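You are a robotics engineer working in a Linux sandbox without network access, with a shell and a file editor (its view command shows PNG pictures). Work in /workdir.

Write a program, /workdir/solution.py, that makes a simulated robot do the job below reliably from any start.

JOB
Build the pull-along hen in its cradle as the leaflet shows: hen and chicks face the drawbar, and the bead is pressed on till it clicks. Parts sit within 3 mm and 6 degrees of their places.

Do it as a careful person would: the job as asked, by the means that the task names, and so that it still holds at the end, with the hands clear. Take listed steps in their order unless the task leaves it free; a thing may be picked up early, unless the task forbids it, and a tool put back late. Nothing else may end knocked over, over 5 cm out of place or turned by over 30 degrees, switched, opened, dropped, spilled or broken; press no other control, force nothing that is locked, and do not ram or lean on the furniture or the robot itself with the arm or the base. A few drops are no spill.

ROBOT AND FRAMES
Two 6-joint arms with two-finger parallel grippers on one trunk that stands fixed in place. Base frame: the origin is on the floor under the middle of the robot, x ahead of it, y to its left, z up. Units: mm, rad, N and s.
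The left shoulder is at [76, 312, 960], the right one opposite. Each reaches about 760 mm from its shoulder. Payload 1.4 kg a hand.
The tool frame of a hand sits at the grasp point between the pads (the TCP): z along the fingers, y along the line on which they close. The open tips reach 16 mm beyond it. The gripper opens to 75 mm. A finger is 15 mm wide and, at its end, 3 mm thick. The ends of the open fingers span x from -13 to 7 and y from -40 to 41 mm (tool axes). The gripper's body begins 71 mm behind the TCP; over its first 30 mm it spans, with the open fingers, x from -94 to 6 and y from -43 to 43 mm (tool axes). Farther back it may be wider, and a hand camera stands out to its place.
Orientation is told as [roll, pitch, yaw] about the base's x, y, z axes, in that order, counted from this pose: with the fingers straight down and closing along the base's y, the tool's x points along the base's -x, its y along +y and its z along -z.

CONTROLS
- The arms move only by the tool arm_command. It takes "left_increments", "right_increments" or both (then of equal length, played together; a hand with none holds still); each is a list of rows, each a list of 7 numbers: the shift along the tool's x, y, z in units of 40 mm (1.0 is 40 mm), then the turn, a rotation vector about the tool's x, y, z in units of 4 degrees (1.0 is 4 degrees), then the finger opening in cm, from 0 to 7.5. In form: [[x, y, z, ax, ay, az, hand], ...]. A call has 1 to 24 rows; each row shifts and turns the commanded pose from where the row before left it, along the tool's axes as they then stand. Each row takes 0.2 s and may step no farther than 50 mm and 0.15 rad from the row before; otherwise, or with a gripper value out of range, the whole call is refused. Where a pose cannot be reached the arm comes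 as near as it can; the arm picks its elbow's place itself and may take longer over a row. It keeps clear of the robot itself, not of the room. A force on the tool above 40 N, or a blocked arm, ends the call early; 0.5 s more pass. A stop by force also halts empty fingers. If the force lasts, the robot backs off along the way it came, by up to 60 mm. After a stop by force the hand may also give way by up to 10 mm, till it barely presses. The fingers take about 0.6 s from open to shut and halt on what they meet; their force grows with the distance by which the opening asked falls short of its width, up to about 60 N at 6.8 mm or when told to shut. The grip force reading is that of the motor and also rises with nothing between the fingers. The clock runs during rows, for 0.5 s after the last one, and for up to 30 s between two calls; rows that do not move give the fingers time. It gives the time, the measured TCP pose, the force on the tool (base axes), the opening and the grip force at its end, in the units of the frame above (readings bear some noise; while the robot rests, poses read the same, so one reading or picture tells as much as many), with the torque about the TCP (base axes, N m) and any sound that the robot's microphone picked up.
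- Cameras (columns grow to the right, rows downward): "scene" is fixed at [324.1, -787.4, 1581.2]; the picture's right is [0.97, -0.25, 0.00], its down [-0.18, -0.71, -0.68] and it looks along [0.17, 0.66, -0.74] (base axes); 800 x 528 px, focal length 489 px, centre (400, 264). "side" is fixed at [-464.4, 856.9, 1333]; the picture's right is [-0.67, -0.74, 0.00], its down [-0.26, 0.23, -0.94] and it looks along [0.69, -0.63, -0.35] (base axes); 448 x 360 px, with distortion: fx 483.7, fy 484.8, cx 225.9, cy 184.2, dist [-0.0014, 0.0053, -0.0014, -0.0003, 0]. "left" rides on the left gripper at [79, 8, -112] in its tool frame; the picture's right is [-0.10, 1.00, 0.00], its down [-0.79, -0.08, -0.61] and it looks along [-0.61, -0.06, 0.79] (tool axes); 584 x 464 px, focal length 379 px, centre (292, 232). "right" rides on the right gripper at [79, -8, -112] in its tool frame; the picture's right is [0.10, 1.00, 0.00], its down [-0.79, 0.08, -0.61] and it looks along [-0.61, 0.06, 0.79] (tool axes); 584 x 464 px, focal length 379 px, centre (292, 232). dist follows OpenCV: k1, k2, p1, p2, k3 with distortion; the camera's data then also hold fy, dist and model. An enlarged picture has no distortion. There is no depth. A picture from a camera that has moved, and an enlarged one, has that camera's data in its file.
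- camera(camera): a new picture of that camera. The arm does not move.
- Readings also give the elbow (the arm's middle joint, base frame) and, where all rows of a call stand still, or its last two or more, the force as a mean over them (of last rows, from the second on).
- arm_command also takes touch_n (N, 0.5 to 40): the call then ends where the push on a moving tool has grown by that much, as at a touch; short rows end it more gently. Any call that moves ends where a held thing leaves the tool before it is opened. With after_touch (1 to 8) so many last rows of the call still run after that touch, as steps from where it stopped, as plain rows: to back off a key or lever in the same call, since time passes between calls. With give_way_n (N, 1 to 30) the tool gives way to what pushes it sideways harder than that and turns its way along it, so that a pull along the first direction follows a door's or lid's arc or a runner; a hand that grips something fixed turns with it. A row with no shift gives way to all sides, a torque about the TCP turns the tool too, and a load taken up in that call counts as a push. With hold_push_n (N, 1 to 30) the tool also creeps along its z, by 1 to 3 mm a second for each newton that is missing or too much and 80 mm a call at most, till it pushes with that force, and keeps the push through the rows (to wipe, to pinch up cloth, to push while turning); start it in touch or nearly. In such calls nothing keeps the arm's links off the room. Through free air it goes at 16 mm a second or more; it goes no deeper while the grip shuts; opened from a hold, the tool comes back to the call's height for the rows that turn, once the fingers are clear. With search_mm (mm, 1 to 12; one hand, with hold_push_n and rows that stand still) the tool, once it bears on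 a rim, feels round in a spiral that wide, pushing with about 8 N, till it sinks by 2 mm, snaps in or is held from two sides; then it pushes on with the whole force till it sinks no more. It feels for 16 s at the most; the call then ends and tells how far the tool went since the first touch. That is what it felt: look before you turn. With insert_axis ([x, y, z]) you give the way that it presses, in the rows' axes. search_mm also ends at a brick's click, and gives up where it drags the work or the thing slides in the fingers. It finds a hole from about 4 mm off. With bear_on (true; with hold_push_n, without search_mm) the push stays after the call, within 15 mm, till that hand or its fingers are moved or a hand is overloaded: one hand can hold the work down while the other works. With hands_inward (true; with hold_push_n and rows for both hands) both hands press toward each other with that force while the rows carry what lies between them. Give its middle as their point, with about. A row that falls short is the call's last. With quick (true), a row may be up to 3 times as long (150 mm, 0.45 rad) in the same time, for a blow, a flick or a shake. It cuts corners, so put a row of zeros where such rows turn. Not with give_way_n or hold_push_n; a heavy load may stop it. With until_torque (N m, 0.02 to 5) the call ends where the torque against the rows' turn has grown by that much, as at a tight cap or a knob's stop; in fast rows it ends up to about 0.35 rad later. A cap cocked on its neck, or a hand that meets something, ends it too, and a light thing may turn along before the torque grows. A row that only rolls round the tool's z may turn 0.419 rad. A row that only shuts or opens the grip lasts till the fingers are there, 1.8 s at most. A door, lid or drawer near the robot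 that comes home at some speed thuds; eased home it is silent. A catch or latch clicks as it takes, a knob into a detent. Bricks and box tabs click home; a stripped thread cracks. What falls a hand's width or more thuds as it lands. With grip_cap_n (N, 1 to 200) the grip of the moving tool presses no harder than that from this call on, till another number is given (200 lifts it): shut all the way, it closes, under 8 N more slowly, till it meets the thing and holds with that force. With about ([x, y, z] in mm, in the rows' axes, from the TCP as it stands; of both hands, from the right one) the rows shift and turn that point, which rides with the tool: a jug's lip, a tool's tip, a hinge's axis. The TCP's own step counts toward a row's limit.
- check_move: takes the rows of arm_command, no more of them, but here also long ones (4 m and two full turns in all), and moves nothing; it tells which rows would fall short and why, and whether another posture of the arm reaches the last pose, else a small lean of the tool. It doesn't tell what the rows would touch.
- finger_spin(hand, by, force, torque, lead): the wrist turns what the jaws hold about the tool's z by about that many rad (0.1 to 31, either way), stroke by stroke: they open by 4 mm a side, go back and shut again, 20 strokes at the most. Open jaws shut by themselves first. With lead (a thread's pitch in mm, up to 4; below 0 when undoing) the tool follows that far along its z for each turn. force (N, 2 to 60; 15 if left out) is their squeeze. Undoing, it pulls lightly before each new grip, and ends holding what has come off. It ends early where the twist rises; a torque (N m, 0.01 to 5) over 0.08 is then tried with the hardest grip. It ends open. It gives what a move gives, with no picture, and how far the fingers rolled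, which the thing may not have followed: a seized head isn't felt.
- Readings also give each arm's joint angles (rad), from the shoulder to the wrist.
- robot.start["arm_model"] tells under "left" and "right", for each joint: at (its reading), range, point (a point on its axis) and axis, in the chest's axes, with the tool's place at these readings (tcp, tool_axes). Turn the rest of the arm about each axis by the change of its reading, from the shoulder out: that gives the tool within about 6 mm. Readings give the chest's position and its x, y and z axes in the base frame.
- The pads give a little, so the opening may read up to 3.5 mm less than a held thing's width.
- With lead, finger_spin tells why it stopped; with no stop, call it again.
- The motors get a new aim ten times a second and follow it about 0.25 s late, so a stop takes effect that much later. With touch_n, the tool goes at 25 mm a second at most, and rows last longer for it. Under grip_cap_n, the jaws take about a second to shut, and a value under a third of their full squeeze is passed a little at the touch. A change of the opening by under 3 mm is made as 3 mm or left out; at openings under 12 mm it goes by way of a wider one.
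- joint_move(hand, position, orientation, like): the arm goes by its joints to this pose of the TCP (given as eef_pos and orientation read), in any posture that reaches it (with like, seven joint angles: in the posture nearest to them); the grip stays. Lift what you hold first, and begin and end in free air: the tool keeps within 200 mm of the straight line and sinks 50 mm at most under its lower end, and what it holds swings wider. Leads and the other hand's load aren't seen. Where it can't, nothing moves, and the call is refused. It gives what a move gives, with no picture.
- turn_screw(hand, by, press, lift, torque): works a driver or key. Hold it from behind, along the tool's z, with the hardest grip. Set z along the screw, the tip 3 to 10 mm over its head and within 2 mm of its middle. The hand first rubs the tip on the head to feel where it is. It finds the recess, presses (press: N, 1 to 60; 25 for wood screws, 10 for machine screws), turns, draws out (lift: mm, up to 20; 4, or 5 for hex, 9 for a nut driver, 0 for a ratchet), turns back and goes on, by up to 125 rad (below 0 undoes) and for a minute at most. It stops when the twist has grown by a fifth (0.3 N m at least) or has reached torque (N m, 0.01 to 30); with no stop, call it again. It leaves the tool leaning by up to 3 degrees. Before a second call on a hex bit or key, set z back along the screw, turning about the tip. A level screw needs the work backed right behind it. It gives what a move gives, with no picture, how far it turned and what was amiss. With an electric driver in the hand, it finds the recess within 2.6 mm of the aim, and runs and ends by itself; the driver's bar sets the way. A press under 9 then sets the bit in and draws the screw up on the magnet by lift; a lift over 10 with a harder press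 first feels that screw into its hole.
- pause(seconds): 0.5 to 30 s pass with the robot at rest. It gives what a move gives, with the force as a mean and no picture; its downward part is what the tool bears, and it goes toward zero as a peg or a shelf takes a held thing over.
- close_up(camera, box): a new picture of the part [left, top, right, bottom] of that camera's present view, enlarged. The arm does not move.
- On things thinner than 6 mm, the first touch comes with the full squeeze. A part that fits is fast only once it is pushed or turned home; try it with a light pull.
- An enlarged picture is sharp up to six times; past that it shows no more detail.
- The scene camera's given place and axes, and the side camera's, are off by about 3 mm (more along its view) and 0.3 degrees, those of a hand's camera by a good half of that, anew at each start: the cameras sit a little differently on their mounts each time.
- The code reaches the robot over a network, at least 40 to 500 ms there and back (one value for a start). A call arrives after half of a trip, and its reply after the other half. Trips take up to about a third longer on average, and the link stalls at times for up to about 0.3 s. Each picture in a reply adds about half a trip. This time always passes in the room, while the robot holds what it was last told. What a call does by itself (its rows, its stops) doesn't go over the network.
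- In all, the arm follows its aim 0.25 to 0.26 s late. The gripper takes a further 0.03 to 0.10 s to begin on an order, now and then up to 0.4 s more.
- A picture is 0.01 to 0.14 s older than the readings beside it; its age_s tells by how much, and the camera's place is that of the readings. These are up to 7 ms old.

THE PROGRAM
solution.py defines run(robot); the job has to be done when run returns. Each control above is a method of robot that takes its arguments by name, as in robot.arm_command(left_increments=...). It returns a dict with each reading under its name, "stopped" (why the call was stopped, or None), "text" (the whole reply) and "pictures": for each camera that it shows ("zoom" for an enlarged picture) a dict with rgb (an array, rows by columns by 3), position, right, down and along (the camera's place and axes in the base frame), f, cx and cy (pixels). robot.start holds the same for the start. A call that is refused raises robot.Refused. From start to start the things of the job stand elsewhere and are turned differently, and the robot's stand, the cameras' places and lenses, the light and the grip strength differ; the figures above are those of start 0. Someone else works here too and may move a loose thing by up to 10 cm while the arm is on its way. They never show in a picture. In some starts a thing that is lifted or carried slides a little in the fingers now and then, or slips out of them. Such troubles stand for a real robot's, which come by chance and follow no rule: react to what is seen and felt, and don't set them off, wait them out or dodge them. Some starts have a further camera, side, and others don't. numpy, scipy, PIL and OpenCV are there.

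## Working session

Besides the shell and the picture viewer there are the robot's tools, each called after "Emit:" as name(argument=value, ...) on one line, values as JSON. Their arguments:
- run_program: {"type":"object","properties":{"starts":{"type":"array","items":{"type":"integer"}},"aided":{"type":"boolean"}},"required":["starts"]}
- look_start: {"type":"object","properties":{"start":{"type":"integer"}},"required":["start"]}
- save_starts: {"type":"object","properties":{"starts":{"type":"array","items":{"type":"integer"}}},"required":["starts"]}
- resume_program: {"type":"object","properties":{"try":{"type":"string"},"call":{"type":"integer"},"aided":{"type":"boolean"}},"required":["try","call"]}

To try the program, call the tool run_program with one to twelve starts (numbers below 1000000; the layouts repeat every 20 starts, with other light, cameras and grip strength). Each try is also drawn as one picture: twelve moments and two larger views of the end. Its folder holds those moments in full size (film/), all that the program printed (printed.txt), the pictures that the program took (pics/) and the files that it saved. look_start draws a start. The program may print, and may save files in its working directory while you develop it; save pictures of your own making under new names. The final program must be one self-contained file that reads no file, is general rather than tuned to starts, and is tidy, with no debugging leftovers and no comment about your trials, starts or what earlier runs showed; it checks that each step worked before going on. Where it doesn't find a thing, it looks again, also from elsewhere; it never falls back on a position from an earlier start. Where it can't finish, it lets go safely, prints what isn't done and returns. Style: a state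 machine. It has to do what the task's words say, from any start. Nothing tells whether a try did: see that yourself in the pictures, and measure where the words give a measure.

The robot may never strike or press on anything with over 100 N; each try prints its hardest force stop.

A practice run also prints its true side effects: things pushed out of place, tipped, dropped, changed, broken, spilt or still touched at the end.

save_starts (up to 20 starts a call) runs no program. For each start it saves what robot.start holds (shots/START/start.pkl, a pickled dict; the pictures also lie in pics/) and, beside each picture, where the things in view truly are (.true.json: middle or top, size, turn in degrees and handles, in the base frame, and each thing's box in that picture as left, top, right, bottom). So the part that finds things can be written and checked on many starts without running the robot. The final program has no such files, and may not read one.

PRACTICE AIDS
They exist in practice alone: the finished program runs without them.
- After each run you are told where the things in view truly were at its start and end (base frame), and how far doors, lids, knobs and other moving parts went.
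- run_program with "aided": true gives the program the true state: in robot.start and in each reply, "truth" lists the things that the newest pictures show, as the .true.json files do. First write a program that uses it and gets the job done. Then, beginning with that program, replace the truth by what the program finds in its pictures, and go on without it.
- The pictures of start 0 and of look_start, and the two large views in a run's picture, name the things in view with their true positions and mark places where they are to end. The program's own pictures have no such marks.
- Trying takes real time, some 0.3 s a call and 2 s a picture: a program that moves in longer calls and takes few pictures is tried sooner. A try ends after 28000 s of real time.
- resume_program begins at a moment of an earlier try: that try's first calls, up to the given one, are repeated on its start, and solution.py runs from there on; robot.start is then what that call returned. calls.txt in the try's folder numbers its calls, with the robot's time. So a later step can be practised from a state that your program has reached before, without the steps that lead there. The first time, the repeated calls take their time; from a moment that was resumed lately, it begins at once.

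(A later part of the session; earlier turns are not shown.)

View /tmp/a.png

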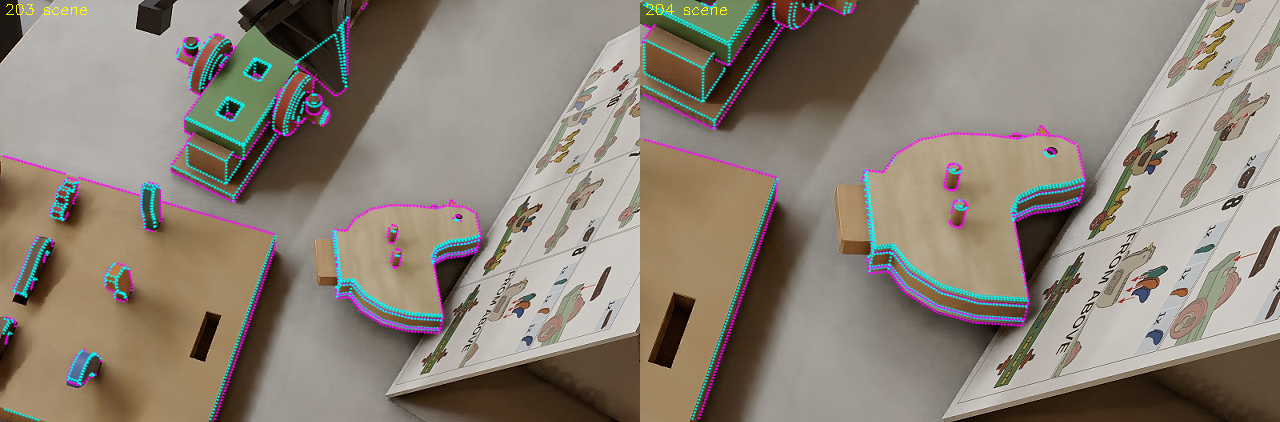

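```bash
cd /workdir; sed -n '/^def way_out/,$p' src/j_route.py | sed '/^def unpack/,/^class Move\|^@dataclass/{/^class Move\|^@dataclass/!d}'; sed -n 1,16p src/j_route.py; cat src/l_search.py
```

```text
def way_out(seat, pose):
    return 20 * Z if seat is None else seat.way_from(pose)


def leaflet(chassis, hen):
    """The seats in the leaflet's order."""
    corners = [(f"{end} {name}", side, y) for end, y in zip(("rear", "front"), AXLES[::-1])
               for name, side in (("right", 1), ("left", -1))]
    return [
        *(Seat(name + " wheel", "wheel", chassis, (41.3 * side, y, AXLE_HEIGHT), side * X, 43.6)
          for name, side, y in corners),
        *(Seat(name + " linchpin", "pin", chassis, (PIN_HOLE * side, y, -23.7), Z, 21, -side)
          for name, side, y in corners),
        Seat("drawbar", "bar", chassis, (0, POST, 0), Z, 20),
        Seat("bead", "bead", chassis, (0, POST, 10.1), Z, 10),
        Seat("hen", "hen", chassis, (0, HEN_SLOT, 0), Z, 16),
        *(Seat(name + " wing", "wing", hen, (15.6 * side, np.mean(PEGS), PEG_HEIGHT), side * X, 14.3, side)
          for name, side in (("right", 1), ("left", -1))),
        *(Seat(kind + " feather", kind, hen, (0, *FEATHER_SOCKETS[kind]), Z, 14.3) for kind in ("blue", "orange", "teal")),
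        Seat("comb", "comb", hen, (0, *COMB_SOCKET), Z, 11),
        *(Seat(name + " chick", "chick", chassis, (0, y, 0), Z, 15.6)
          for name, y in zip(("first", "second", "third"), CHICK_SLOTS)),
    ]


# For each tray: the kind of each part, its place, and how deep it stands in the tray.
TRAY_LAYOUT = {
    "tray1": [("wheel", (x, y, 32.5), 12.5) for x in (0, 70) for y in (0, -94)]
             + [("pin", (-75, y, 6), 11) for y in (25, -23, -71, -119)],
    "tray2": [("hen", (0.8, -6.3, 21.9), 16), ("teal", (-74.1, 77.5, 21.9), 14),
              ("orange", (-74.1, 9.5, 21.9), 14), ("blue", (-74.2, -57.8, 21.9), 14),
              ("comb", (-149.1, 69.2, 21.9), 11)]
             + [("wing", (-149.3, y, 24.4), 16) for y in (4.8, -71.2)]
             + [("chick", (-219.3, y, 21.9), 15.6) for y in (65, -3, -71.1)],
}
CHASSIS_TOP, IN_SLOT = 796.7, spread(0.5, 1.5)


class Move:
    """The next thing to do with a part, and the cost of the whole route that it begins.

    The arm takes the part with this grip: where it lies, or from the other hand, which first goes to
    the meeting pose. With no grip, the arm holds the part and leaves it at this pose in the seat.
    With a drag, the part only serves as a handle to move its tray by that much.
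    """

    def __init__(self, cost=np.inf, arm=None, grip=None, width=None, meeting=None, seat=None, pose=None, drag=None):
        self.cost, self.arm, self.grip, self.width = cost, arm, grip, width
        self.meeting, self.seat, self.pose, self.drag = meeting, seat, pose, drag


def draw(costs, count):
    """Numbers drawn at random, the cheap ones more often."""
    odds = np.exp((costs.min() - costs) / 2)
    return np.random.default_rng(len(costs)).choice(len(costs), count, p=odds / odds.sum())


def grip_pairs(holds, wanted, kind):
    """Pairs of grips that leave each other room: the hold's number, the other grip, its width, their cost."""
    turns = likenesses(kind)
    picks = np.c_[draw(holds.costs, 15000), draw(wanted.costs, 15000)[::-1], draw(np.zeros(len(turns)), 15000)]
    hold, want, twin = np.unique(picks, axis=0).T
    grips, cost = turns[twin] @ wanted.frames[want], holds.costs[hold] + wanted.costs[want]
    relative = np.linalg.inv(holds.frames)[hold] @ grips
    palms = hand_balls(relative, 0 * cost)[:, PALM]
    good = np.nonzero(hand_as_obstacle(30).clearance(palms[:, ::2], BULK_ROOM + 6) > BULK_ROOM + 5)[0]
    good = good[np.argsort(cost[good])[:4000]]
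    room = room_between_hands(relative[good], holds.widths[hold[good]], wanted.widths[want[good]])
    cost[good] += 8 * np.exp(-room / 2.5)
    good = good[room > 1.5]
    return hold[good], grips[good], wanted.widths[want[good]], cost[good]


def handovers(giver, holds, wanted, kind, obstacles, most):
    """The best moves by which the other hand gets a wanted grip, by the number of the giver's hold."""
    found = {}
    if not (len(holds.costs) and len(wanted.costs)):
        return found
    hold, grips, widths, costs = grip_pairs(holds, wanted, kind)
    if not len(costs):
        return found
    random = np.random.default_rng(0)
    tools = frames(random.uniform([380, -160, 830], [480, 120, 930], (15000, 3)),
                   Rotation.random(15000, random_state=0).as_matrix())
    effort = strain(giver, tools) + (tools[:, 2, 3] - 830) / 90 + np.where(tools[:, 2, 2] < 0.3, 0, np.inf)
    at, pair = draw(2 * effort, 60000), draw(costs, 60000)
    takers = tools[at] @ (np.linalg.inv(holds.frames)[hold] @ grips)[pair]
    cost = costs[pair] + effort[at] + strain(giver.other, takers) + HANDOVER_COST
    fresh = (k for k in np.argsort(cost)[:np.isfinite(cost).sum()] if hold[pair[k]] not in found)
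    for k in itertools.islice(fresh, 5 * most + 300):
        hands = [(giver, tools[at[k]]), (giver.other, takers[k])]
        if between_balls(*(bulk_balls(*hand) for hand in hands)) > BULK_ROOM and all(
                obstacles.clearance(balls, 20) > 15 and room_at_trunk(balls[:len(HAND)]) > 15
                for balls in (arm_balls(arm, T @ frame(-back * Z), 50) for arm, T in hands for back in (0, 70))):
            found[hold[pair[k]]] = Move(cost[k], giver.other, grips[pair[k]], widths[pair[k]], tools[at[k]])
            if len(found) == most:
                break
    return found


class Routes:
    """Works out how a part can get to a seat, with things as they stand."""

    def __init__(self, cell, part, least):
        self.cell, self.part, self.least = cell, part, least
        self.grips = grips_for(part.kind)
        self.obstacles, self.holder, self.stops = cell.obstacles(cell.riding_on(part)), part.holder, {}
        if self.holder:
            self.hold = Grips([inv(part.local)], [self.holder.gap + 1.5], [0.0])

    def taking(self, arm, seat):
        """With no seat, the part is taken where it is."""
        if (arm, seat) not in self.stops:
            pose, home = (seat.pose, seat) if seat else (self.part.pose, self.part.seat)
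            self.stops[arm, seat] = Stop(arm, self.grips, pose @ likenesses(self.part.kind), 0,
                                         way_out(home, pose), TAKING_PLAY, self.obstacles, self.least)
        return self.stops[arm, seat]

    def leaving(self, arm, seat, grips):
        if (arm, seat, grips) not in self.stops:
            poses, costs = seat.variants(leaning=grips is not self.grips)
            self.stops[arm, seat, grips] = Stop(arm, grips, poses, costs, seat.way_from(poses), LEAVING_PLAY,
                                                self.obstacles, self.least)
        return self.stops[arm, seat, grips]

    def unheld(self, arm, seat, side, tool):
        """Whether work at a seat leaves the other hand no room to hold the chassis down, where it should."""
        return bool(seat and seat.hold) and holding_pose(self.cell, arm.other, side * seat.hold, [tool]) is None

    def carried(self, source, seat, limit):
        """The best way for one arm to take the part and leave it in a seat."""
        best = Move(limit)
        for arm in self.cell.arms.values():
            if self.holder is arm and source is None:
                grips, stops = self.hold, [self.leaving(arm, seat, self.hold)]
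            elif (source or not self.holder) and np.isfinite(self.taking(arm, source).cost).any():
                grips, stops = self.grips, [self.taking(arm, source), self.leaving(arm, seat, self.grips)]
            else:
                continue
            cost, grip, chosen = best_grip(grips, stops, best.cost)
            if np.isinf(cost):
                continue
            poses, tool = [stop.poses[k] for stop, k in zip(stops, chosen)], grips.frames[grip]
            cost += UNHELD_COST * self.unheld(arm, seat, 1, poses[-1] @ tool)
            if cost < best.cost and len(stops) == 1:
                best = Move(cost, arm, seat=seat, pose=inv(seat.pose) @ poses[0])
            elif cost < best.cost and not self.unheld(arm, source or self.part.seat, -1, poses[0] @ tool):
                best = Move(cost, arm, likenesses(self.part.kind)[chosen[0]] @ tool, grips.widths[grip])
        return best if best.arm else Move()

    def relayed(self, relay, seat, limit):
        """The same by way of another seat."""
        onward = self.carried(relay, seat, limit - RELAY_COST)
        if not onward.arm:
            return Move()
        move = self.carried(None, relay, limit - RELAY_COST - onward.cost)
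        move.cost += onward.cost + RELAY_COST
        return move

    def passed(self, giver, seat, count):
        """The same from hand to hand, so many times."""
        kind = self.part.kind
        holds = self.hold if self.holder else self.taking(giver, None).workable()
        if not len(holds.costs):
            return Move()
        taker = giver.other if count % 2 else giver
        wanted = self.leaving(taker, seat, self.grips).workable()
        for _ in range(count - 1):
            taker = taker.other
            back = handovers(taker, self.grips, wanted, kind, self.obstacles, 120)
            wanted = Grips(self.grips.frames[[*back]], self.grips.widths[[*back]], [*map(cost_of, back.values())])
        for hold, move in handovers(giver, holds, wanted, kind, self.obstacles, 1).items():
            if self.holder:
                return move
            return Move(move.cost, giver, likenesses(kind)[holds.origins[hold]] @ holds.frames[hold], holds.widths[hold])
        return Move()

    def first_move(self, seat, relays, limit=np.inf):
        """Longer routes are only looked into while no short one comes at a fair cost."""
        givers = [self.holder] if self.holder else self.cell.arms.values()
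        best = self.carried(None, seat, limit)
        for relay in relays:
            if best.cost > FAIR_COST:
                best = min(best, self.relayed(relay, seat, min(best.cost, limit)), key=cost_of)
        for count in (1, 2, 3):
            if min(best.cost, limit) > FAIR_COST + count * HANDOVER_COST:
                best = min([best] + [self.passed(giver, seat, count) for giver in givers], key=cost_of)
        return best


def cost_of(move):
    return move.cost


def flank(hen, wings, side):
    """How far one side of the hen stands out with its wing home, and how far it does now."""
    for seat in wings:
        if seat.hold == side:
            home = abs(seat.local[0, 3]) + seat.part.shape.points[:, 0].max()
            return home, home + seat.misfit(seat.part.pose)[0]
    return HEN_FLANK, HEN_FLANK


def squeezing_grips(middle, width):
    """Grips across the hen, in its frame, that bear on the wings and pass clear of the pegs and the head."""
    pegs = np.array([(0, y, PEG_HEIGHT) for y in PEGS])
    tools = np.array([frame(pegs.mean(0) + (middle, y, z), tool_axes(slanted(angle), side * X)) @ frame([0, 0, 6 - TIP])
                      for y in range(-20, 21, 4) for z in range(0, 13, 3) for angle in range(180, 361, 6)
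                      for side in (1, -1)])
    x, _, z = np.moveaxis([place(inv(tool), pegs) for tool in tools], -1, 0)
    back, front, _, _ = finger_at(z)
    room = np.max([z - TIP, x - front, 0.74 * (back - x)], 0).min(1)
    pads = (tools @ [0, 0, TIP - 6, 1])[:, 1:3] - pegs.mean(0)[1:]
    cost = np.linalg.norm(pads, axis=1) / 5 + 8 * np.exp(-(room - 3.5) / 1.5)
    palms = hand_balls(tools, np.zeros(len(tools)))[:, PALM]
    good = (room > 5.5) & (Obstacles([(SHAPES["hen"], np.eye(4))], in_cell=False).clearance(palms, 12) > 9)
    return Grips(tools[good], np.full(good.sum(), width), cost[good])


def laying_pose(cell, part):
    """A tool pose that lays the held part on a free place of the table, as flat as may be."""
    arm, random, count = part.holder, np.random.default_rng(0), 6000
    tools = frames(random.uniform([390, -260, 0], [450, 120, 0], (count, 3)),
                   Rotation.random(count, random_state=0).as_matrix())
    hand = hand_balls(tools, np.full(count, arm.gap + PAD_GIVE + TAKING_PLAY))
    heights = (tools @ part.local)[:, 2] @ np.c_[part.shape.sparse, np.ones(len(part.shape.sparse))].T
    tools[:, 2, 3] = TABLE + 1 - np.minimum(heights.min(1), (hand[..., 2] - hand[..., 3]).min(1) - 2)
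    cost = strain(arm, tools, 25 * Z) + tools[:, 2, 3] + heights.max(1) / 2 + heights.mean(1) / 2
    obstacles = cell.obstacles([part])
    for k in np.argsort(cost)[:min(200, np.isfinite(cost).sum())]:
        around = np.r_[place(tools[k] @ part.local, part.shape.middle)[:2], TABLE + 10]
        if (obstacles.coarse.query(around)[0] > part.shape.radius + 25
                and obstacles.clearance(hand_balls(shifted(tools[k], 6 * Z), arm.gap + 2 * TAKING_PLAY)) > 5):
            return tools[k]
    raise Setback(f"there is no room to lay the {part.kind} down")


TRAY_GYRATION, DRAG_LENGTH = 99.0, 44.0


def dragging_move(cell, part):
    """Another part by which to drag the tray to where this one can be taken, and the move that does so."""
    tray, base = part.parent, part.parent.base
    middle = place(tray.pose, tray.shape.middle)
    arm = min(cell.arms.values(), key=lambda arm: np.linalg.norm(arm.chain.foot - middle))
    obstacles = cell.obstacles(cell.riding_on(tray))

    def holds(thing):
        return Routes(cell, thing, 0.4).taking(arm, None).workable()

    def effort(drag):
        tray.base = drag @ base
        room = obstacles.coarse.query(place(tray.pose, tray.shape.sparse))[0].min()
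        cost, tray.base = holds(part).costs.min(initial=np.inf) if room > 8 else np.inf, base
        return cost

    best = None, Move()
    for handle in cell.riding_on(tray)[1:]:
        grips, at = holds(handle), handle.pose[:3, 3]
        lever = (at - middle) * [1, 1, 0]
        for angle in range(75, 286, 15) if len(grips.costs) else ():
            shift = turn(Z, angle) @ (DRAG_LENGTH * X)
            spin = np.cross(lever, shift) / (lever @ lever + TRAY_GYRATION ** 2)
            half, most, drag = (frame(at + share * shift, rot(share * spin)) @ frame(-at) for share in (0.5, 0.8, 1))
            tools = handle.pose @ likenesses(handle.kind)[grips.origins] @ grips.frames
            cost = grips.costs + strain(arm, drag @ tools)
            k = cost.argmin()
            cost = cost[k] + effort(most) + effort(drag)
            if cost < best[1].cost and obstacles.clearance(hand_balls(np.array([half, drag]) @ tools[k], np.full(2, 30)), 9).min() > 8:
                best = handle, Move(cost, arm, inv(handle.pose) @ tools[k], grips.widths[k], drag=drag)
    return best


# ---------------------------------------------------------------- the kit

PERCHES = {"wheel": 12.0, "pin": 15.0, "wing": 8.0}
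SHORTS = {"pin": (0, 4, 6, 8), "wing": (0, 3, 6, 8)}


class Seat:
    """A place for a part on its host. The part leaves it along out, after depth mm.

    Where working at it would roll the chassis, hold tells on which side to press the chassis down.
    """

    def __init__(self, name, kind, host, at, out, depth, hold=0):
        self.name, self.kind, self.host, self.local = name, kind, host, frame(at)


# ---------------------------------------------------------------- searching

# For each hand: a point for its camera to aim at, from how far, and the hand's pitch and yaw.
OVERVIEWS = [
    ("left", (450, 200, 780), 310, 0, -30), ("left", (580, 220, 780), 290, 10, 0),
    ("left", (550, -20, 800), 300, 15, -35), ("right", (540, -470, 790), 310, 10, 0),
    ("right", (540, -470, 790), 300, 20, 50), ("right", (550, -120, 800), 300, 15, 25),
]


class Missing(Setback):
    """A thing is not where it was."""

    def __init__(self, thing):
        super().__init__(f"the {thing.kind} is not where it was")
        self.thing = thing


def overviews(cell):
    """Takes the hands' cameras over the table, and gives their pictures."""
    for side, point, distance, pitch, yaw in OVERVIEWS:
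        arm, mount = cell.arms[side], cell.cameras[side].local
        axes = turn(Z, yaw) @ turn(Y, -pitch) @ HAND_DOWN
        if len(cell.riding_on(arm)) == 1:
            travel(cell, arm, frame(point - axes @ place(mount, distance * Z), axes))
            yield cell.snap(side)


def searching_shots(cell, near):
    """Pictures in which a lost thing may show: first around a point, then of the whole table."""
    idle = [arm for arm in cell.arms.values() if len(cell.riding_on(arm)) == 1]
    if near is not None:
        yield from (cell.snap(side) for side in cell.arms if cell.cameras[side].covers(near))
        yield cell.snap("scene", near, 170)
        for arm in sorted(idle, key=lambda arm: np.linalg.norm(arm.chain.foot - near)):
            if post_observer(cell, arm, near, [], [X, Y], (280, 400)):
                yield cell.snap(arm.side)
    for arm in idle:
        park(cell, arm)
    yield from (cell.snap("scene", np.array([530.0, y, TABLE]), 230) for y in (-440, -100, 240))
    yield from overviews(cell)


def grounds(cell, thing):
    """Where a thing may have come to rest: its poses there, and the region."""
    if thing.kind in FIXTURES:
        yield [frame(thing.base[2, 3] * Z)], WHOLE_TABLE
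        return
    ways = rests(thing.kind)[:None if thing.handled else 1]
    yield [shifted(rest, TABLE * Z) for rest in ways], WHOLE_TABLE
    for top in cell.things:
        if top.kind in FIXTURES[1:] and top.known:
            corners = place(top.pose, top.shape.points)
            level = top.pose[2, 3] if top is cell.chassis else corners[:, 2].max()
            yield [shifted(rest, level * Z) for rest in ways], np.array([corners.min(0)[:2], corners.max(0)[:2]])


def search_for(cell, thing, near, seats):
    """Looks for a thing, also in some seats, until it is found or every view has been tried."""
    for shot in searching_shots(cell, near):
        for seat in seats:
            thing.found = True
            seat.receive(thing, IN_SLOT)
            if cell.measure([shot], thing):
                return True
            thing.unseat()
        thing.found = False
        if any(find(cell, shot, thing, poses, region) for poses, region in grounds(cell, thing)):
            return True
    return False
```

```bash
cd /workdir; cat src/i_plan.py
```

```text
# ---------------------------------------------------------------- keeping clear

TIP, LEAFLET_FRONT, BULK_ROOM = 16.0, 672.0, 36.0
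TRUNK_FRONT, TRUNK_TOP = 160.0, 960.0
CAMERA_AT = np.array([79.0, 0.0, -112.0])


def finger_at(z):
    """The finger's span along the tool's x, and its inner and outer face, at some z."""
    return [np.interp(-z, -FINGER[:, 0], column) for column in FINGER[:, 1:].T]


def fill_hand():
    """Balls that fill a shut hand: middle, radius, and the way each goes as the hand opens."""
    balls, z = [], TIP - 1.3
    while z > -62:
        back, front, inner, outer = finger_at(z)
        r = (outer - inner) / 2
        for x in np.linspace(back + r, front - 0.8 * r, int((front - back) / (1.3 * r)) + 1):
            balls += [(x, side * (inner + r), z, 1.05 * r, side) for side in (1, -1)]
        z -= 1.2 * r
    balls += [(x, y, -80, 11, 0) for x in np.linspace(-85, -4, 6) for y in np.linspace(-34, 34, 5)]
    balls += [(x, y, -90, 16, 0) for x in (-80, -44, -9) for y in (-29, 0, 29)]
    balls += [(-44, 0, z, 42, 0) for z in (-125, -160, -195)]
    balls += [(80, y, -112, 17, 0) for y in (-8, 8)] + [(x, 0, -112, 12, 0) for x in (15, 35, 55)]
    return np.array(balls)


HAND = fill_hand()
PALM = HAND[:, 4] == 0


def hand_balls(tools, gaps):
    """The hand's balls (x, y, z, radius) for some tool poses and openings."""
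    local = HAND[:, :3] + np.multiply.outer(np.asarray(gaps) / 2, np.outer(HAND[:, 4], Y))
    middles = local @ np.swapaxes(tools[..., :3, :3], -1, -2) + tools[..., None, :3, 3]
    return np.concatenate([middles, np.broadcast_to(HAND[:, 3:4], middles.shape[:-1] + (1,))], -1)


def limb_balls(arm, q):
    return np.array([(*(start + (end - start) * (k + 1) / count), radius)
                     for (start, end), (radius, length) in zip(arm.chain.limbs(q), LIMBS.values())
                     for count in [round(length / 38)] for k in range(count)])


def arm_balls(arm, tool, gap):
    return np.vstack([hand_balls(tool, gap), limb_balls(arm, arm.chain.solve(tool)[0])])


def bulk_balls(arm, tool):
    """An arm without its fingers."""
    return np.vstack([hand_balls(tool, 0.0)[PALM], limb_balls(arm, arm.chain.solve(tool)[0])])


def between_balls(these, those):
    """The least distance between two sets of balls; the first may be a stack of sets."""
    far = np.linalg.norm(these[..., None, :3] - those[:, :3], axis=-1)
    return (far - these[..., None, 3] - those[:, 3]).min((-1, -2))


def room_in_cell(balls):
    """The room above the table and before the strip at its back, where the leaflet leans."""
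    x, y, z, radius = np.moveaxis(balls, -1, 0)
    leaflet = np.maximum(LEAFLET_FRONT + 0.3 * (z - TABLE) - x, np.maximum(y - 110, -320 - y))
    return np.minimum(z - TABLE, leaflet) - radius


def room_at_trunk(balls):
    return (np.maximum(balls[..., 0] - TRUNK_FRONT, balls[..., 2] - TRUNK_TOP) - balls[..., 3]).min(-1)


class Obstacles:
    """Some bodies, each a (shape, pose) pair, in the cell or by themselves."""

    def __init__(self, bodies, in_cell=True):
        self.in_cell = in_cell
        self.fine, self.coarse = (
            cKDTree(np.concatenate([place(pose, getattr(shape, grain)) for shape, pose in bodies] + [[0 * Z]]),
                    balanced_tree=False, compact_nodes=False) for grain in ("cloud", "sparse"))

    def clearance(self, balls, most=6.0):
        """The least room around each set of balls."""
        room = np.minimum(room_in_cell(balls), most) if self.in_cell else np.full(balls.shape[:-1], float(most))
        radii = balls.reshape(-1, *balls.shape[-2:])[0, :, 3]
        for tree, low, high in ((self.fine, 0, 4), (self.fine, 4, 8), (self.coarse, 8, 20),
                                (self.coarse, 20, 99)):
            chosen = (radii > low) & (radii <= high)
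            if chosen.any():
                far = tree.query(balls[..., chosen, :3], eps=0.05,
                                 distance_upper_bound=radii[chosen].max() + most)[0]
                room[..., chosen] = np.minimum(room[..., chosen], far - radii[chosen])
        return room.min(-1)


# ---------------------------------------------------------------- choosing grips

def slanted(degrees):
    """A direction in the plane of an upright part, from its front round to its top."""
    return turn(X, degrees) @ Y


# For each kind: a point between the pads, the line on which they close, and a cost.
PINCHES = {
    "wheel": [((0, 0, 0), Y, 0), ((3, 0, 2), Y, 0.5), ((3, 0, 6), Y, 1.2), ((0, 0, 21), X, 1.5)],
    "pin": [((0, 0, 27.7), Y, 0), ((0, 0, 30.7), Y, 0.5)],
    "bar": [((0, y, z), X, 0.02 * abs(y - 19) + 0.4 * (z - 6)) for y in (6, 19, 32) for z in (6, 7.5, 9)],
    "bead": [((0, 0, 10.5), Y, 0)],
    "hen": [((0, y, z), X, 0) for y, z in ((40, 106), (-20, 66), (18, 72), (44, 60), (-46, 62))]
           + [((x, 46.9, 106.7), slanted(-22), 1) for x in (-4, 4)] + [((x, 5, 46.5), Y, 6) for x in (-19, 19)],
    "wing": [((0, y, z), X, 0) for y, z in ((4, 10), (17, 9), (-18, 7), (2, -11), (20, -5), (-14, -5))]
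            + [((x, -0.6, 8), slanted(-9), 1.5 + 0.2 * abs(x)) for x in (-2.5, 0, 2.5)]
            + [((x, 6, 1), slanted(105), 1 + 0.2 * abs(x)) for x in (-5.5, -4, -2.5, 0, 2.5, 4, 5.5)]
            + [((x, 7.5, -1), slanted(79.5), 14) for x in (-2.5, 2.5)],
    "teal": [((0, -2, 44), X, 0), ((0, -1, 26), X, 0.3), ((0, -1, 10), X, 0.5), ((0, -2, 39.4), Y, 1),
             ((0, -2, 45), Y, 1.2), ((0, -0.3, 10), Y, 1), ((0, -0.6, 16), Y, 1)],
    "orange": [((0, -12, 44), X, 0), ((0, -4, 26), X, 0.3), ((0, -1, 10), X, 0.5),
               ((0, -9.5, 37.4), slanted(21), 1), ((0, -11, 43), slanted(10), 1.2), ((0, -12, 45), slanted(21), 1.2),
               ((0, -1.5, 10), slanted(10), 1), ((0, -2.5, 16), slanted(12), 1)],
    "blue": [((0, -19, 32), X, 0), ((0, -7, 19), X, 0.3), ((0, -2, 6), X, 0.5), ((0, -12, 26), slanted(45), 1),
             ((0, -17, 30), slanted(41), 1), ((0, -2.5, 10), slanted(18), 1)],
    "comb": [((0, 0.4, 13), X, 0), ((0, 0.4, 9.5), Y, 1.5)],
    "chick": [((0, 7.5, 36), X, 0), ((0, 0, 15), X, 0), ((0, 0, 15.5), Y, 2), ((0, 1, 30), slanted(10), 3)],
}
ROUND = ("wheel", "pin", "bead")
GRIP_DEPTHS = ((5.0, 0.6), (10.0, 0.0))


class Grips:
    """Some ways to hold a part: tool frames in its own frame, their widths and their costs."""

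    def __init__(self, frames, widths, costs, origins=None):
        self.frames, self.widths, self.costs = np.array(frames), np.array(widths), np.array(costs)
        self.origins = origins


def pad_contacts(points):
    """Where closing fingers meet points given in the tool's axes, and how far from opposite.

    None where a finger would only catch them with its edge or its root.
    """
    x, y, z = points[points[:, 2] < TIP + 0.7].T
    back, front, inner, _ = finger_at(z)
    within = np.minimum(TIP - z, np.minimum(x - back, front - x))
    faces, patches = [], []
    for side in (1, -1):
        height = np.where(within > -0.7, side * y - inner, -np.inf)
        faces.append(side * height.max())
        patches.append(np.c_[x, z][(height > height.max() - 0.6) & (within > 1.5) & (z > TIP - 32)])
    if len(patches[0]) and len(patches[1]):
        return faces, np.arctan2(cKDTree(patches[0]).query(patches[1])[0].min(), faces[0] - faces[1]) / DEGREE
    return None


@lru_cache(None)
def grips_for(kind):
    """Every approach to every pinch with which the pads get a fair hold."""
    shape, found = SHAPES[kind], []
    for point, closing, cost in PINCHES[kind]:
        start = unit(np.cross(closing, Y if abs(closing[0]) > 0.5 else X))
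        for angle, side, (depth, extra) in itertools.product(range(0, 360, 3), (1, -1), GRIP_DEPTHS):
            axes = tool_axes(turn(closing, angle) @ start, side * closing)
            tool = frame(point, axes) @ frame([-0.7 * np.mean(finger_at(TIP - depth)[:2]), 0, depth - TIP])
            x, _, z = place(inv(tool), shape.sparse).T
            if np.any((z < -60) & (x > -100) & ((x < 12) | (z < -90))):
                continue
            contacts = pad_contacts(place(inv(tool), shape.cloud))
            if contacts and contacts[1] < 10.5:
                (high, low), skew = contacts
                found.append((tool @ frame([0, (high + low) / 2, 0]), high - low,
                              cost + extra + max(skew - 5, 0) / 3))
    return Grips(*zip(*found))


@lru_cache(None)
def likenesses(kind):
    """The turns that leave a part looking the same."""
    if kind == "wheel":
        return np.array([frame(R=turn(X, a) @ turn(Z, b)) for a in range(0, 360, 12) for b in (0, 180)])
    if kind in ROUND:
        return np.array([frame(R=turn(Z, a)) for a in range(0, 360, 12)])
    if kind == "bar":
        return np.array([frame(), frame(BAR_THICKNESS * Z, turn(Y, 180))])
    return np.eye(4)[None]


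def nearest_likeness(kind, pose):
    turns = likenesses(kind)
    return turns[(turns[:, :3, :3] * pose[:3, :3]).sum((1, 2)).argmax()]


BACK_OFF, HOVER = 30.0, 5.0
TAKING_PLAY, LEAVING_PLAY = 10.0, 7.0
LEAST_ROOM = 4.0


def strain(arm, tools, ways=(0, 0, 0)):
    """What it costs an arm to work at some tool poses: more near its mishaps, endless where it cannot."""
    q, room = arm.reach(tools)
    room = np.min([room, arm.reach(tools @ frame(-BACK_OFF * Z))[1] + 3, arm.reach(shifted(tools, ways))[1]], 0)
    cost = 0.35 * (q[:, 4] - np.pi / 2) ** 2 + 0.1 * q[:, 5] ** 2 + 0.8 * (1 + tools[:, 2, 2])
    cost += sum(2.5 * np.exp(-(strides(tools, mishap) / 40) ** 2) for mishap in arm.mishaps)
    return np.where(room > LEAST_ROOM, cost + 10 * np.exp((LEAST_ROOM - np.maximum(room, 0)) / 5.5), np.inf)


def least_room(checks, least):
    """The least clearance over some checks, each (obstacles, tool poses, openings)."""
    room = np.full(len(checks[0][1]), 6.0)
    for obstacles, tools, gaps in checks:
        left = room > least
        if left.any():
            room[left] = np.minimum(room[left], obstacles.clearance(hand_balls(tools[left], gaps[left])))
    return room


class Stop:
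    """What it costs one arm to take or leave a part somewhere, by grip and by the part's pose.

    ways are the shifts that free the part from those poses.
    Clearance is only worked out when asked for.
    """

    def __init__(self, arm, grips, poses, costs, ways, play, obstacles, least):
        self.grips, self.poses, self.play = grips, poses, play
        self.ways = np.broadcast_to(ways, (len(poses), 3))
        self.obstacles, self.least = obstacles, least
        self.cost = np.full((len(grips.frames), len(poses)), np.inf)
        self.checked = np.zeros(self.cost.shape, bool)
        for k, pose in enumerate(poses):
            tools = pose @ grips.frames
            sane = (tools[:, 2, 2] < 0.25) & (tools[:, 2] @ [*CAMERA_AT, 1] > TABLE + 18)
            sane[sane] = arm.reach(tools[sane])[1] > LEAST_ROOM
            if sane.any():
                self.cost[sane, k] = strain(arm, tools[sane], self.ways[k])
        self.cost += costs

    def check(self, grips, poses):
        fresh = ~self.checked[grips, poses] & np.isfinite(self.cost[grips, poses])
        grips, poses = grips[fresh], poses[fresh]
        self.checked[grips, poses] = True
        tools, shut = self.poses[poses] @ self.grips.frames[grips], self.grips.widths[grips] - 1.5
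        wide = shut + 1.5 + self.play
        room = least_room([(self.obstacles, at, gaps) for at, gaps in (
            (tools, wide), (tools, shut), (tools @ frame(-0.4 * BACK_OFF * Z), wide),
            (tools @ frame(-BACK_OFF * Z), wide), (shifted(tools, self.ways[poses] / 2), shut),
            (shifted(tools, self.ways[poses]), shut))], self.least)
        self.cost[grips, poses] += np.where(room > self.least, 6 * np.exp(-room / 1.6), np.inf)

    def workable(self, rounds=10):
        """The grips that work here, with their costs."""
        every = np.arange(len(self.cost))
        for _ in range(rounds):
            self.check(every, (self.cost + ~self.checked * 0.5).argmin(1))
        cost = np.where(self.checked, self.cost, np.inf)
        good = np.isfinite(cost.min(1))
        return Grips(self.grips.frames[good], self.grips.widths[good], (self.grips.costs + cost.min(1))[good],
                     cost.argmin(1)[good])


def best_grip(grips, stops, limit=np.inf):
    """The cheapest grip for some stops: its cost, its number, and the pose chosen at each stop."""
    for effort in itertools.count():
        hoped = [stop.cost + ~stop.checked * 0.02 * effort for stop in stops]
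        total = grips.costs + sum(cost.min(1) for cost in hoped)
        order = np.argsort(total)[:60]
        order = order[total[order] < limit]
        if not len(order):
            return np.inf, None, None
        chosen = np.array([cost[order].argmin(1) for cost in hoped])
        if all(stop.checked[order[0], pose] for stop, pose in zip(stops, chosen[:, 0])):
            return total[order[0]], order[0], chosen[:, 0]
        left = np.ones(len(order), bool)
        for stop, poses in zip(stops[::-1], chosen[::-1]):
            stop.check(order[left], poses[left])
            left &= np.isfinite(stop.cost[order, poses])
```

```bash
cd /workdir; wc -l src/*.py; cat src/i_plan.py
```

```text
   105 src/a_math.py
    76 src/b_kin.py
   135 src/c_shape.py
   151 src/d_parts.py
   350 src/e_vision.py
    64 src/f_belief.py
   190 src/g_arm.py
   215 src/h_cell.py
   134 src/i_find.py
   276 src/i_plan.py
   382 src/j_route.py
   259 src/k_travel.py
    72 src/l_search.py
   638 src/m_job.py
  3047 total


# ---------------------------------------------------------------- keeping clear

TIP, LEAFLET_FRONT, BULK_ROOM = 16.0, 672.0, 36.0
TRUNK_FRONT, TRUNK_TOP = 160.0, 960.0
CAMERA_AT = np.array([79.0, 0.0, -112.0])


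def finger_at(z):
    """The finger's span along the tool's x, and its inner and outer face, at some z."""
    return [np.interp(-z, -FINGER[:, 0], column) for column in FINGER[:, 1:].T]


def fill_hand():
    """Balls that fill a shut hand: middle, radius, and the way each goes as the hand opens."""
    balls, z = [], TIP - 1.3
    while z > -62:
        back, front, inner, outer = finger_at(z)
        r = (outer - inner) / 2
        for x in np.linspace(back + r, front - 0.8 * r, int((front - back) / (1.3 * r)) + 1):
            balls += [(x, side * (inner + r), z, 1.05 * r, side) for side in (1, -1)]
        z -= 1.2 * r
    balls += [(x, y, -80, 11, 0) for x in np.linspace(-85, -4, 6) for y in np.linspace(-34, 34, 5)]
    balls += [(x, y, -90, 16, 0) for x in (-80, -44, -9) for y in (-29, 0, 29)]
    balls += [(-44, 0, z, 42, 0) for z in (-125, -160, -195)]
    balls += [(80, y, -112, 17, 0) for y in (-8, 8)] + [(x, 0, -112, 12, 0) for x in (15, 35, 55)]
    return np.array(balls)


HAND = fill_hand()
PALM = HAND[:, 4] == 0


def hand_balls(tools, gaps):
    """The hand's balls (x, y, z, radius) for some tool poses and openings."""
    local = HAND[:, :3] + np.multiply.outer(np.asarray(gaps) / 2, np.outer(HAND[:, 4], Y))
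    middles = local @ np.swapaxes(tools[..., :3, :3], -1, -2) + tools[..., None, :3, 3]
    return np.concatenate([middles, np.broadcast_to(HAND[:, 3:4], middles.shape[:-1] + (1,))], -1)


def limb_balls(arm, q):
    return np.array([(*(start + (end - start) * (k + 1) / count), radius)
                     for (start, end), (radius, length) in zip(arm.chain.limbs(q), LIMBS.values())
                     for count in [round(length / 38)] for k in range(count)])


def arm_balls(arm, tool, gap):
    return np.vstack([hand_balls(tool, gap), limb_balls(arm, arm.chain.solve(tool)[0])])


def bulk_balls(arm, tool):
    """An arm without its fingers."""
    return np.vstack([hand_balls(tool, 0.0)[PALM], limb_balls(arm, arm.chain.solve(tool)[0])])


def between_balls(these, those):
    """The least distance between two sets of balls; the first may be a stack of sets."""
    far = np.linalg.norm(these[..., None, :3] - those[:, :3], axis=-1)
    return (far - these[..., None, 3] - those[:, 3]).min((-1, -2))


def room_in_cell(balls):
    """The room above the table and before the strip at its back, where the leaflet leans."""
    x, y, z, radius = np.moveaxis(balls, -1, 0)
    leaflet = np.maximum(LEAFLET_FRONT + 0.3 * (z - TABLE) - x, np.maximum(y - 110, -320 - y))
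    return np.minimum(z - TABLE, leaflet) - radius


def room_at_trunk(balls):
    return (np.maximum(balls[..., 0] - TRUNK_FRONT, balls[..., 2] - TRUNK_TOP) - balls[..., 3]).min(-1)


class Obstacles:
    """Some bodies, each a (shape, pose) pair, in the cell or by themselves."""

    def __init__(self, bodies, in_cell=True):
        self.in_cell = in_cell
        self.fine, self.coarse = (
            cKDTree(np.concatenate([place(pose, getattr(shape, grain)) for shape, pose in bodies] + [[0 * Z]]),
                    balanced_tree=False, compact_nodes=False) for grain in ("cloud", "sparse"))

    def clearance(self, balls, most=6.0):
        """The least room around each set of balls."""
        room = np.minimum(room_in_cell(balls), most) if self.in_cell else np.full(balls.shape[:-1], float(most))
        radii = balls.reshape(-1, *balls.shape[-2:])[0, :, 3]
        for tree, low, high in ((self.fine, 0, 4), (self.fine, 4, 8), (self.coarse, 8, 20),
                                (self.coarse, 20, 99)):
            chosen = (radii > low) & (radii <= high)
            if chosen.any():
                far = tree.query(balls[..., chosen, :3], eps=0.05,
                                 distance_upper_bound=radii[chosen].max() + most)[0]
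                room[..., chosen] = np.minimum(room[..., chosen], far - radii[chosen])
        return room.min(-1)


# ---------------------------------------------------------------- choosing grips

def slanted(degrees):
    """A direction in the plane of an upright part, from its front round to its top."""
    return turn(X, degrees) @ Y


# For each kind: a point between the pads, the line on which they close, and a cost.
PINCHES = {
    "wheel": [((0, 0, 0), Y, 0), ((3, 0, 2), Y, 0.5), ((3, 0, 6), Y, 1.2), ((0, 0, 21), X, 1.5)],
    "pin": [((0, 0, 27.7), Y, 0), ((0, 0, 30.7), Y, 0.5)],
    "bar": [((0, y, z), X, 0.02 * abs(y - 19) + 0.4 * (z - 6)) for y in (6, 19, 32) for z in (6, 7.5, 9)],
    "bead": [((0, 0, 10.5), Y, 0)],
    "hen": [((0, y, z), X, 0) for y, z in ((40, 106), (-20, 66), (18, 72), (44, 60), (-46, 62))]
           + [((x, 46.9, 106.7), slanted(-22), 1) for x in (-4, 4)] + [((x, 5, 46.5), Y, 6) for x in (-19, 19)],
    "wing": [((0, y, z), X, 0) for y, z in ((4, 10), (17, 9), (-18, 7), (2, -11), (20, -5), (-14, -5))]
            + [((x, -0.6, 8), slanted(-9), 1.5 + 0.2 * abs(x)) for x in (-2.5, 0, 2.5)]
            + [((x, 6, 1), slanted(105), 1 + 0.2 * abs(x)) for x in (-5.5, -4, -2.5, 0, 2.5, 4, 5.5)]
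            + [((x, 7.5, -1), slanted(79.5), 14) for x in (-2.5, 2.5)],
    "teal": [((0, -2, 44), X, 0), ((0, -1, 26), X, 0.3), ((0, -1, 10), X, 0.5), ((0, -2, 39.4), Y, 1),
             ((0, -2, 45), Y, 1.2), ((0, -0.3, 10), Y, 1), ((0, -0.6, 16), Y, 1)],
    "orange": [((0, -12, 44), X, 0), ((0, -4, 26), X, 0.3), ((0, -1, 10), X, 0.5),
               ((0, -9.5, 37.4), slanted(21), 1), ((0, -11, 43), slanted(10), 1.2), ((0, -12, 45), slanted(21), 1.2),
               ((0, -1.5, 10), slanted(10), 1), ((0, -2.5, 16), slanted(12), 1)],
    "blue": [((0, -19, 32), X, 0), ((0, -7, 19), X, 0.3), ((0, -2, 6), X, 0.5), ((0, -12, 26), slanted(45), 1),
             ((0, -17, 30), slanted(41), 1), ((0, -2.5, 10), slanted(18), 1)],
    "comb": [((0, 0.4, 13), X, 0), ((0, 0.4, 9.5), Y, 1.5)],
    "chick": [((0, 7.5, 36), X, 0), ((0, 0, 15), X, 0), ((0, 0, 15.5), Y, 2), ((0, 1, 30), slanted(10), 3)],
}
ROUND = ("wheel", "pin", "bead")
GRIP_DEPTHS = ((5.0, 0.6), (10.0, 0.0))


class Grips:
    """Some ways to hold a part: tool frames in its own frame, their widths and their costs."""

    def __init__(self, frames, widths, costs, origins=None):
        self.frames, self.widths, self.costs = np.array(frames), np.array(widths), np.array(costs)
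        self.origins = origins


def pad_contacts(points):
    """Where closing fingers meet points given in the tool's axes, and how far from opposite.

    None where a finger would only catch them with its edge or its root.
    """
    x, y, z = points[points[:, 2] < TIP + 0.7].T
    back, front, inner, _ = finger_at(z)
    within = np.minimum(TIP - z, np.minimum(x - back, front - x))
    faces, patches = [], []
    for side in (1, -1):
        height = np.where(within > -0.7, side * y - inner, -np.inf)
        faces.append(side * height.max())
        patches.append(np.c_[x, z][(height > height.max() - 0.6) & (within > 1.5) & (z > TIP - 32)])
    if len(patches[0]) and len(patches[1]):
        return faces, np.arctan2(cKDTree(patches[0]).query(patches[1])[0].min(), faces[0] - faces[1]) / DEGREE
    return None


@lru_cache(None)
def grips_for(kind):
    """Every approach to every pinch with which the pads get a fair hold."""
    shape, found = SHAPES[kind], []
    for point, closing, cost in PINCHES[kind]:
        start = unit(np.cross(closing, Y if abs(closing[0]) > 0.5 else X))
        for angle, side, (depth, extra) in itertools.product(range(0, 360, 3), (1, -1), GRIP_DEPTHS):
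            axes = tool_axes(turn(closing, angle) @ start, side * closing)
            tool = frame(point, axes) @ frame([-0.7 * np.mean(finger_at(TIP - depth)[:2]), 0, depth - TIP])
            x, _, z = place(inv(tool), shape.sparse).T
            if np.any((z < -60) & (x > -100) & ((x < 12) | (z < -90))):
                continue
            contacts = pad_contacts(place(inv(tool), shape.cloud))
            if contacts and contacts[1] < 10.5:
                (high, low), skew = contacts
                found.append((tool @ frame([0, (high + low) / 2, 0]), high - low,
                              cost + extra + max(skew - 5, 0) / 3))
    return Grips(*zip(*found))


@lru_cache(None)
def likenesses(kind):
    """The turns that leave a part looking the same."""
    if kind == "wheel":
        return np.array([frame(R=turn(X, a) @ turn(Z, b)) for a in range(0, 360, 12) for b in (0, 180)])
    if kind in ROUND:
        return np.array([frame(R=turn(Z, a)) for a in range(0, 360, 12)])
    if kind == "bar":
        return np.array([frame(), frame(BAR_THICKNESS * Z, turn(Y, 180))])
    return np.eye(4)[None]


def nearest_likeness(kind, pose):
    turns = likenesses(kind)
    return turns[(turns[:, :3, :3] * pose[:3, :3]).sum((1, 2)).argmax()]


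BACK_OFF, HOVER = 30.0, 5.0
TAKING_PLAY, LEAVING_PLAY = 10.0, 7.0
LEAST_ROOM = 4.0


def strain(arm, tools, ways=(0, 0, 0)):
    """What it costs an arm to work at some tool poses: more near its mishaps, endless where it cannot."""
    q, room = arm.reach(tools)
    room = np.min([room, arm.reach(tools @ frame(-BACK_OFF * Z))[1] + 3, arm.reach(shifted(tools, ways))[1]], 0)
    cost = 0.35 * (q[:, 4] - np.pi / 2) ** 2 + 0.1 * q[:, 5] ** 2 + 0.8 * (1 + tools[:, 2, 2])
    cost += sum(2.5 * np.exp(-(strides(tools, mishap) / 40) ** 2) for mishap in arm.mishaps)
    return np.where(room > LEAST_ROOM, cost + 10 * np.exp((LEAST_ROOM - np.maximum(room, 0)) / 5.5), np.inf)


def least_room(checks, least):
    """The least clearance over some checks, each (obstacles, tool poses, openings)."""
    room = np.full(len(checks[0][1]), 6.0)
    for obstacles, tools, gaps in checks:
        left = room > least
        if left.any():
            room[left] = np.minimum(room[left], obstacles.clearance(hand_balls(tools[left], gaps[left])))
    return room


class Stop:
    """What it costs one arm to take or leave a part somewhere, by grip and by the part's pose.

    ways are the shifts that free the part from those poses.
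    Clearance is only worked out when asked for.
    """

    def __init__(self, arm, grips, poses, costs, ways, play, obstacles, least):
        self.grips, self.poses, self.play = grips, poses, play
        self.ways = np.broadcast_to(ways, (len(poses), 3))
        self.obstacles, self.least = obstacles, least
        self.cost = np.full((len(grips.frames), len(poses)), np.inf)
        self.checked = np.zeros(self.cost.shape, bool)
        for k, pose in enumerate(poses):
            tools = pose @ grips.frames
            sane = (tools[:, 2, 2] < 0.25) & (tools[:, 2] @ [*CAMERA_AT, 1] > TABLE + 18)
            sane[sane] = arm.reach(tools[sane])[1] > LEAST_ROOM
            if sane.any():
                self.cost[sane, k] = strain(arm, tools[sane], self.ways[k])
        self.cost += costs

    def check(self, grips, poses):
        fresh = ~self.checked[grips, poses] & np.isfinite(self.cost[grips, poses])
        grips, poses = grips[fresh], poses[fresh]
        self.checked[grips, poses] = True
        tools, shut = self.poses[poses] @ self.grips.frames[grips], self.grips.widths[grips] - 1.5
        wide = shut + 1.5 + self.play
        room = least_room([(self.obstacles, at, gaps) for at, gaps in (
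            (tools, wide), (tools, shut), (tools @ frame(-0.4 * BACK_OFF * Z), wide),
            (tools @ frame(-BACK_OFF * Z), wide), (shifted(tools, self.ways[poses] / 2), shut),
            (shifted(tools, self.ways[poses]), shut))], self.least)
        self.cost[grips, poses] += np.where(room > self.least, 6 * np.exp(-room / 1.6), np.inf)

    def workable(self, rounds=10):
        """The grips that work here, with their costs."""
        every = np.arange(len(self.cost))
        for _ in range(rounds):
            self.check(every, (self.cost + ~self.checked * 0.5).argmin(1))
        cost = np.where(self.checked, self.cost, np.inf)
        good = np.isfinite(cost.min(1))
        return Grips(self.grips.frames[good], self.grips.widths[good], (self.grips.costs + cost.min(1))[good],
                     cost.argmin(1)[good])


def best_grip(grips, stops, limit=np.inf):
    """The cheapest grip for some stops: its cost, its number, and the pose chosen at each stop."""
    for effort in itertools.count():
        hoped = [stop.cost + ~stop.checked * 0.02 * effort for stop in stops]
        total = grips.costs + sum(cost.min(1) for cost in hoped)
        order = np.argsort(total)[:60]
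        order = order[total[order] < limit]
        if not len(order):
            return np.inf, None, None
        chosen = np.array([cost[order].argmin(1) for cost in hoped])
        if all(stop.checked[order[0], pose] for stop, pose in zip(stops, chosen[:, 0])):
            return total[order[0]], order[0], chosen[:, 0]
        left = np.ones(len(order), bool)
        for stop, poses in zip(stops[::-1], chosen[::-1]):
            stop.check(order[left], poses[left])
            left &= np.isfinite(stop.cost[order, poses])
```

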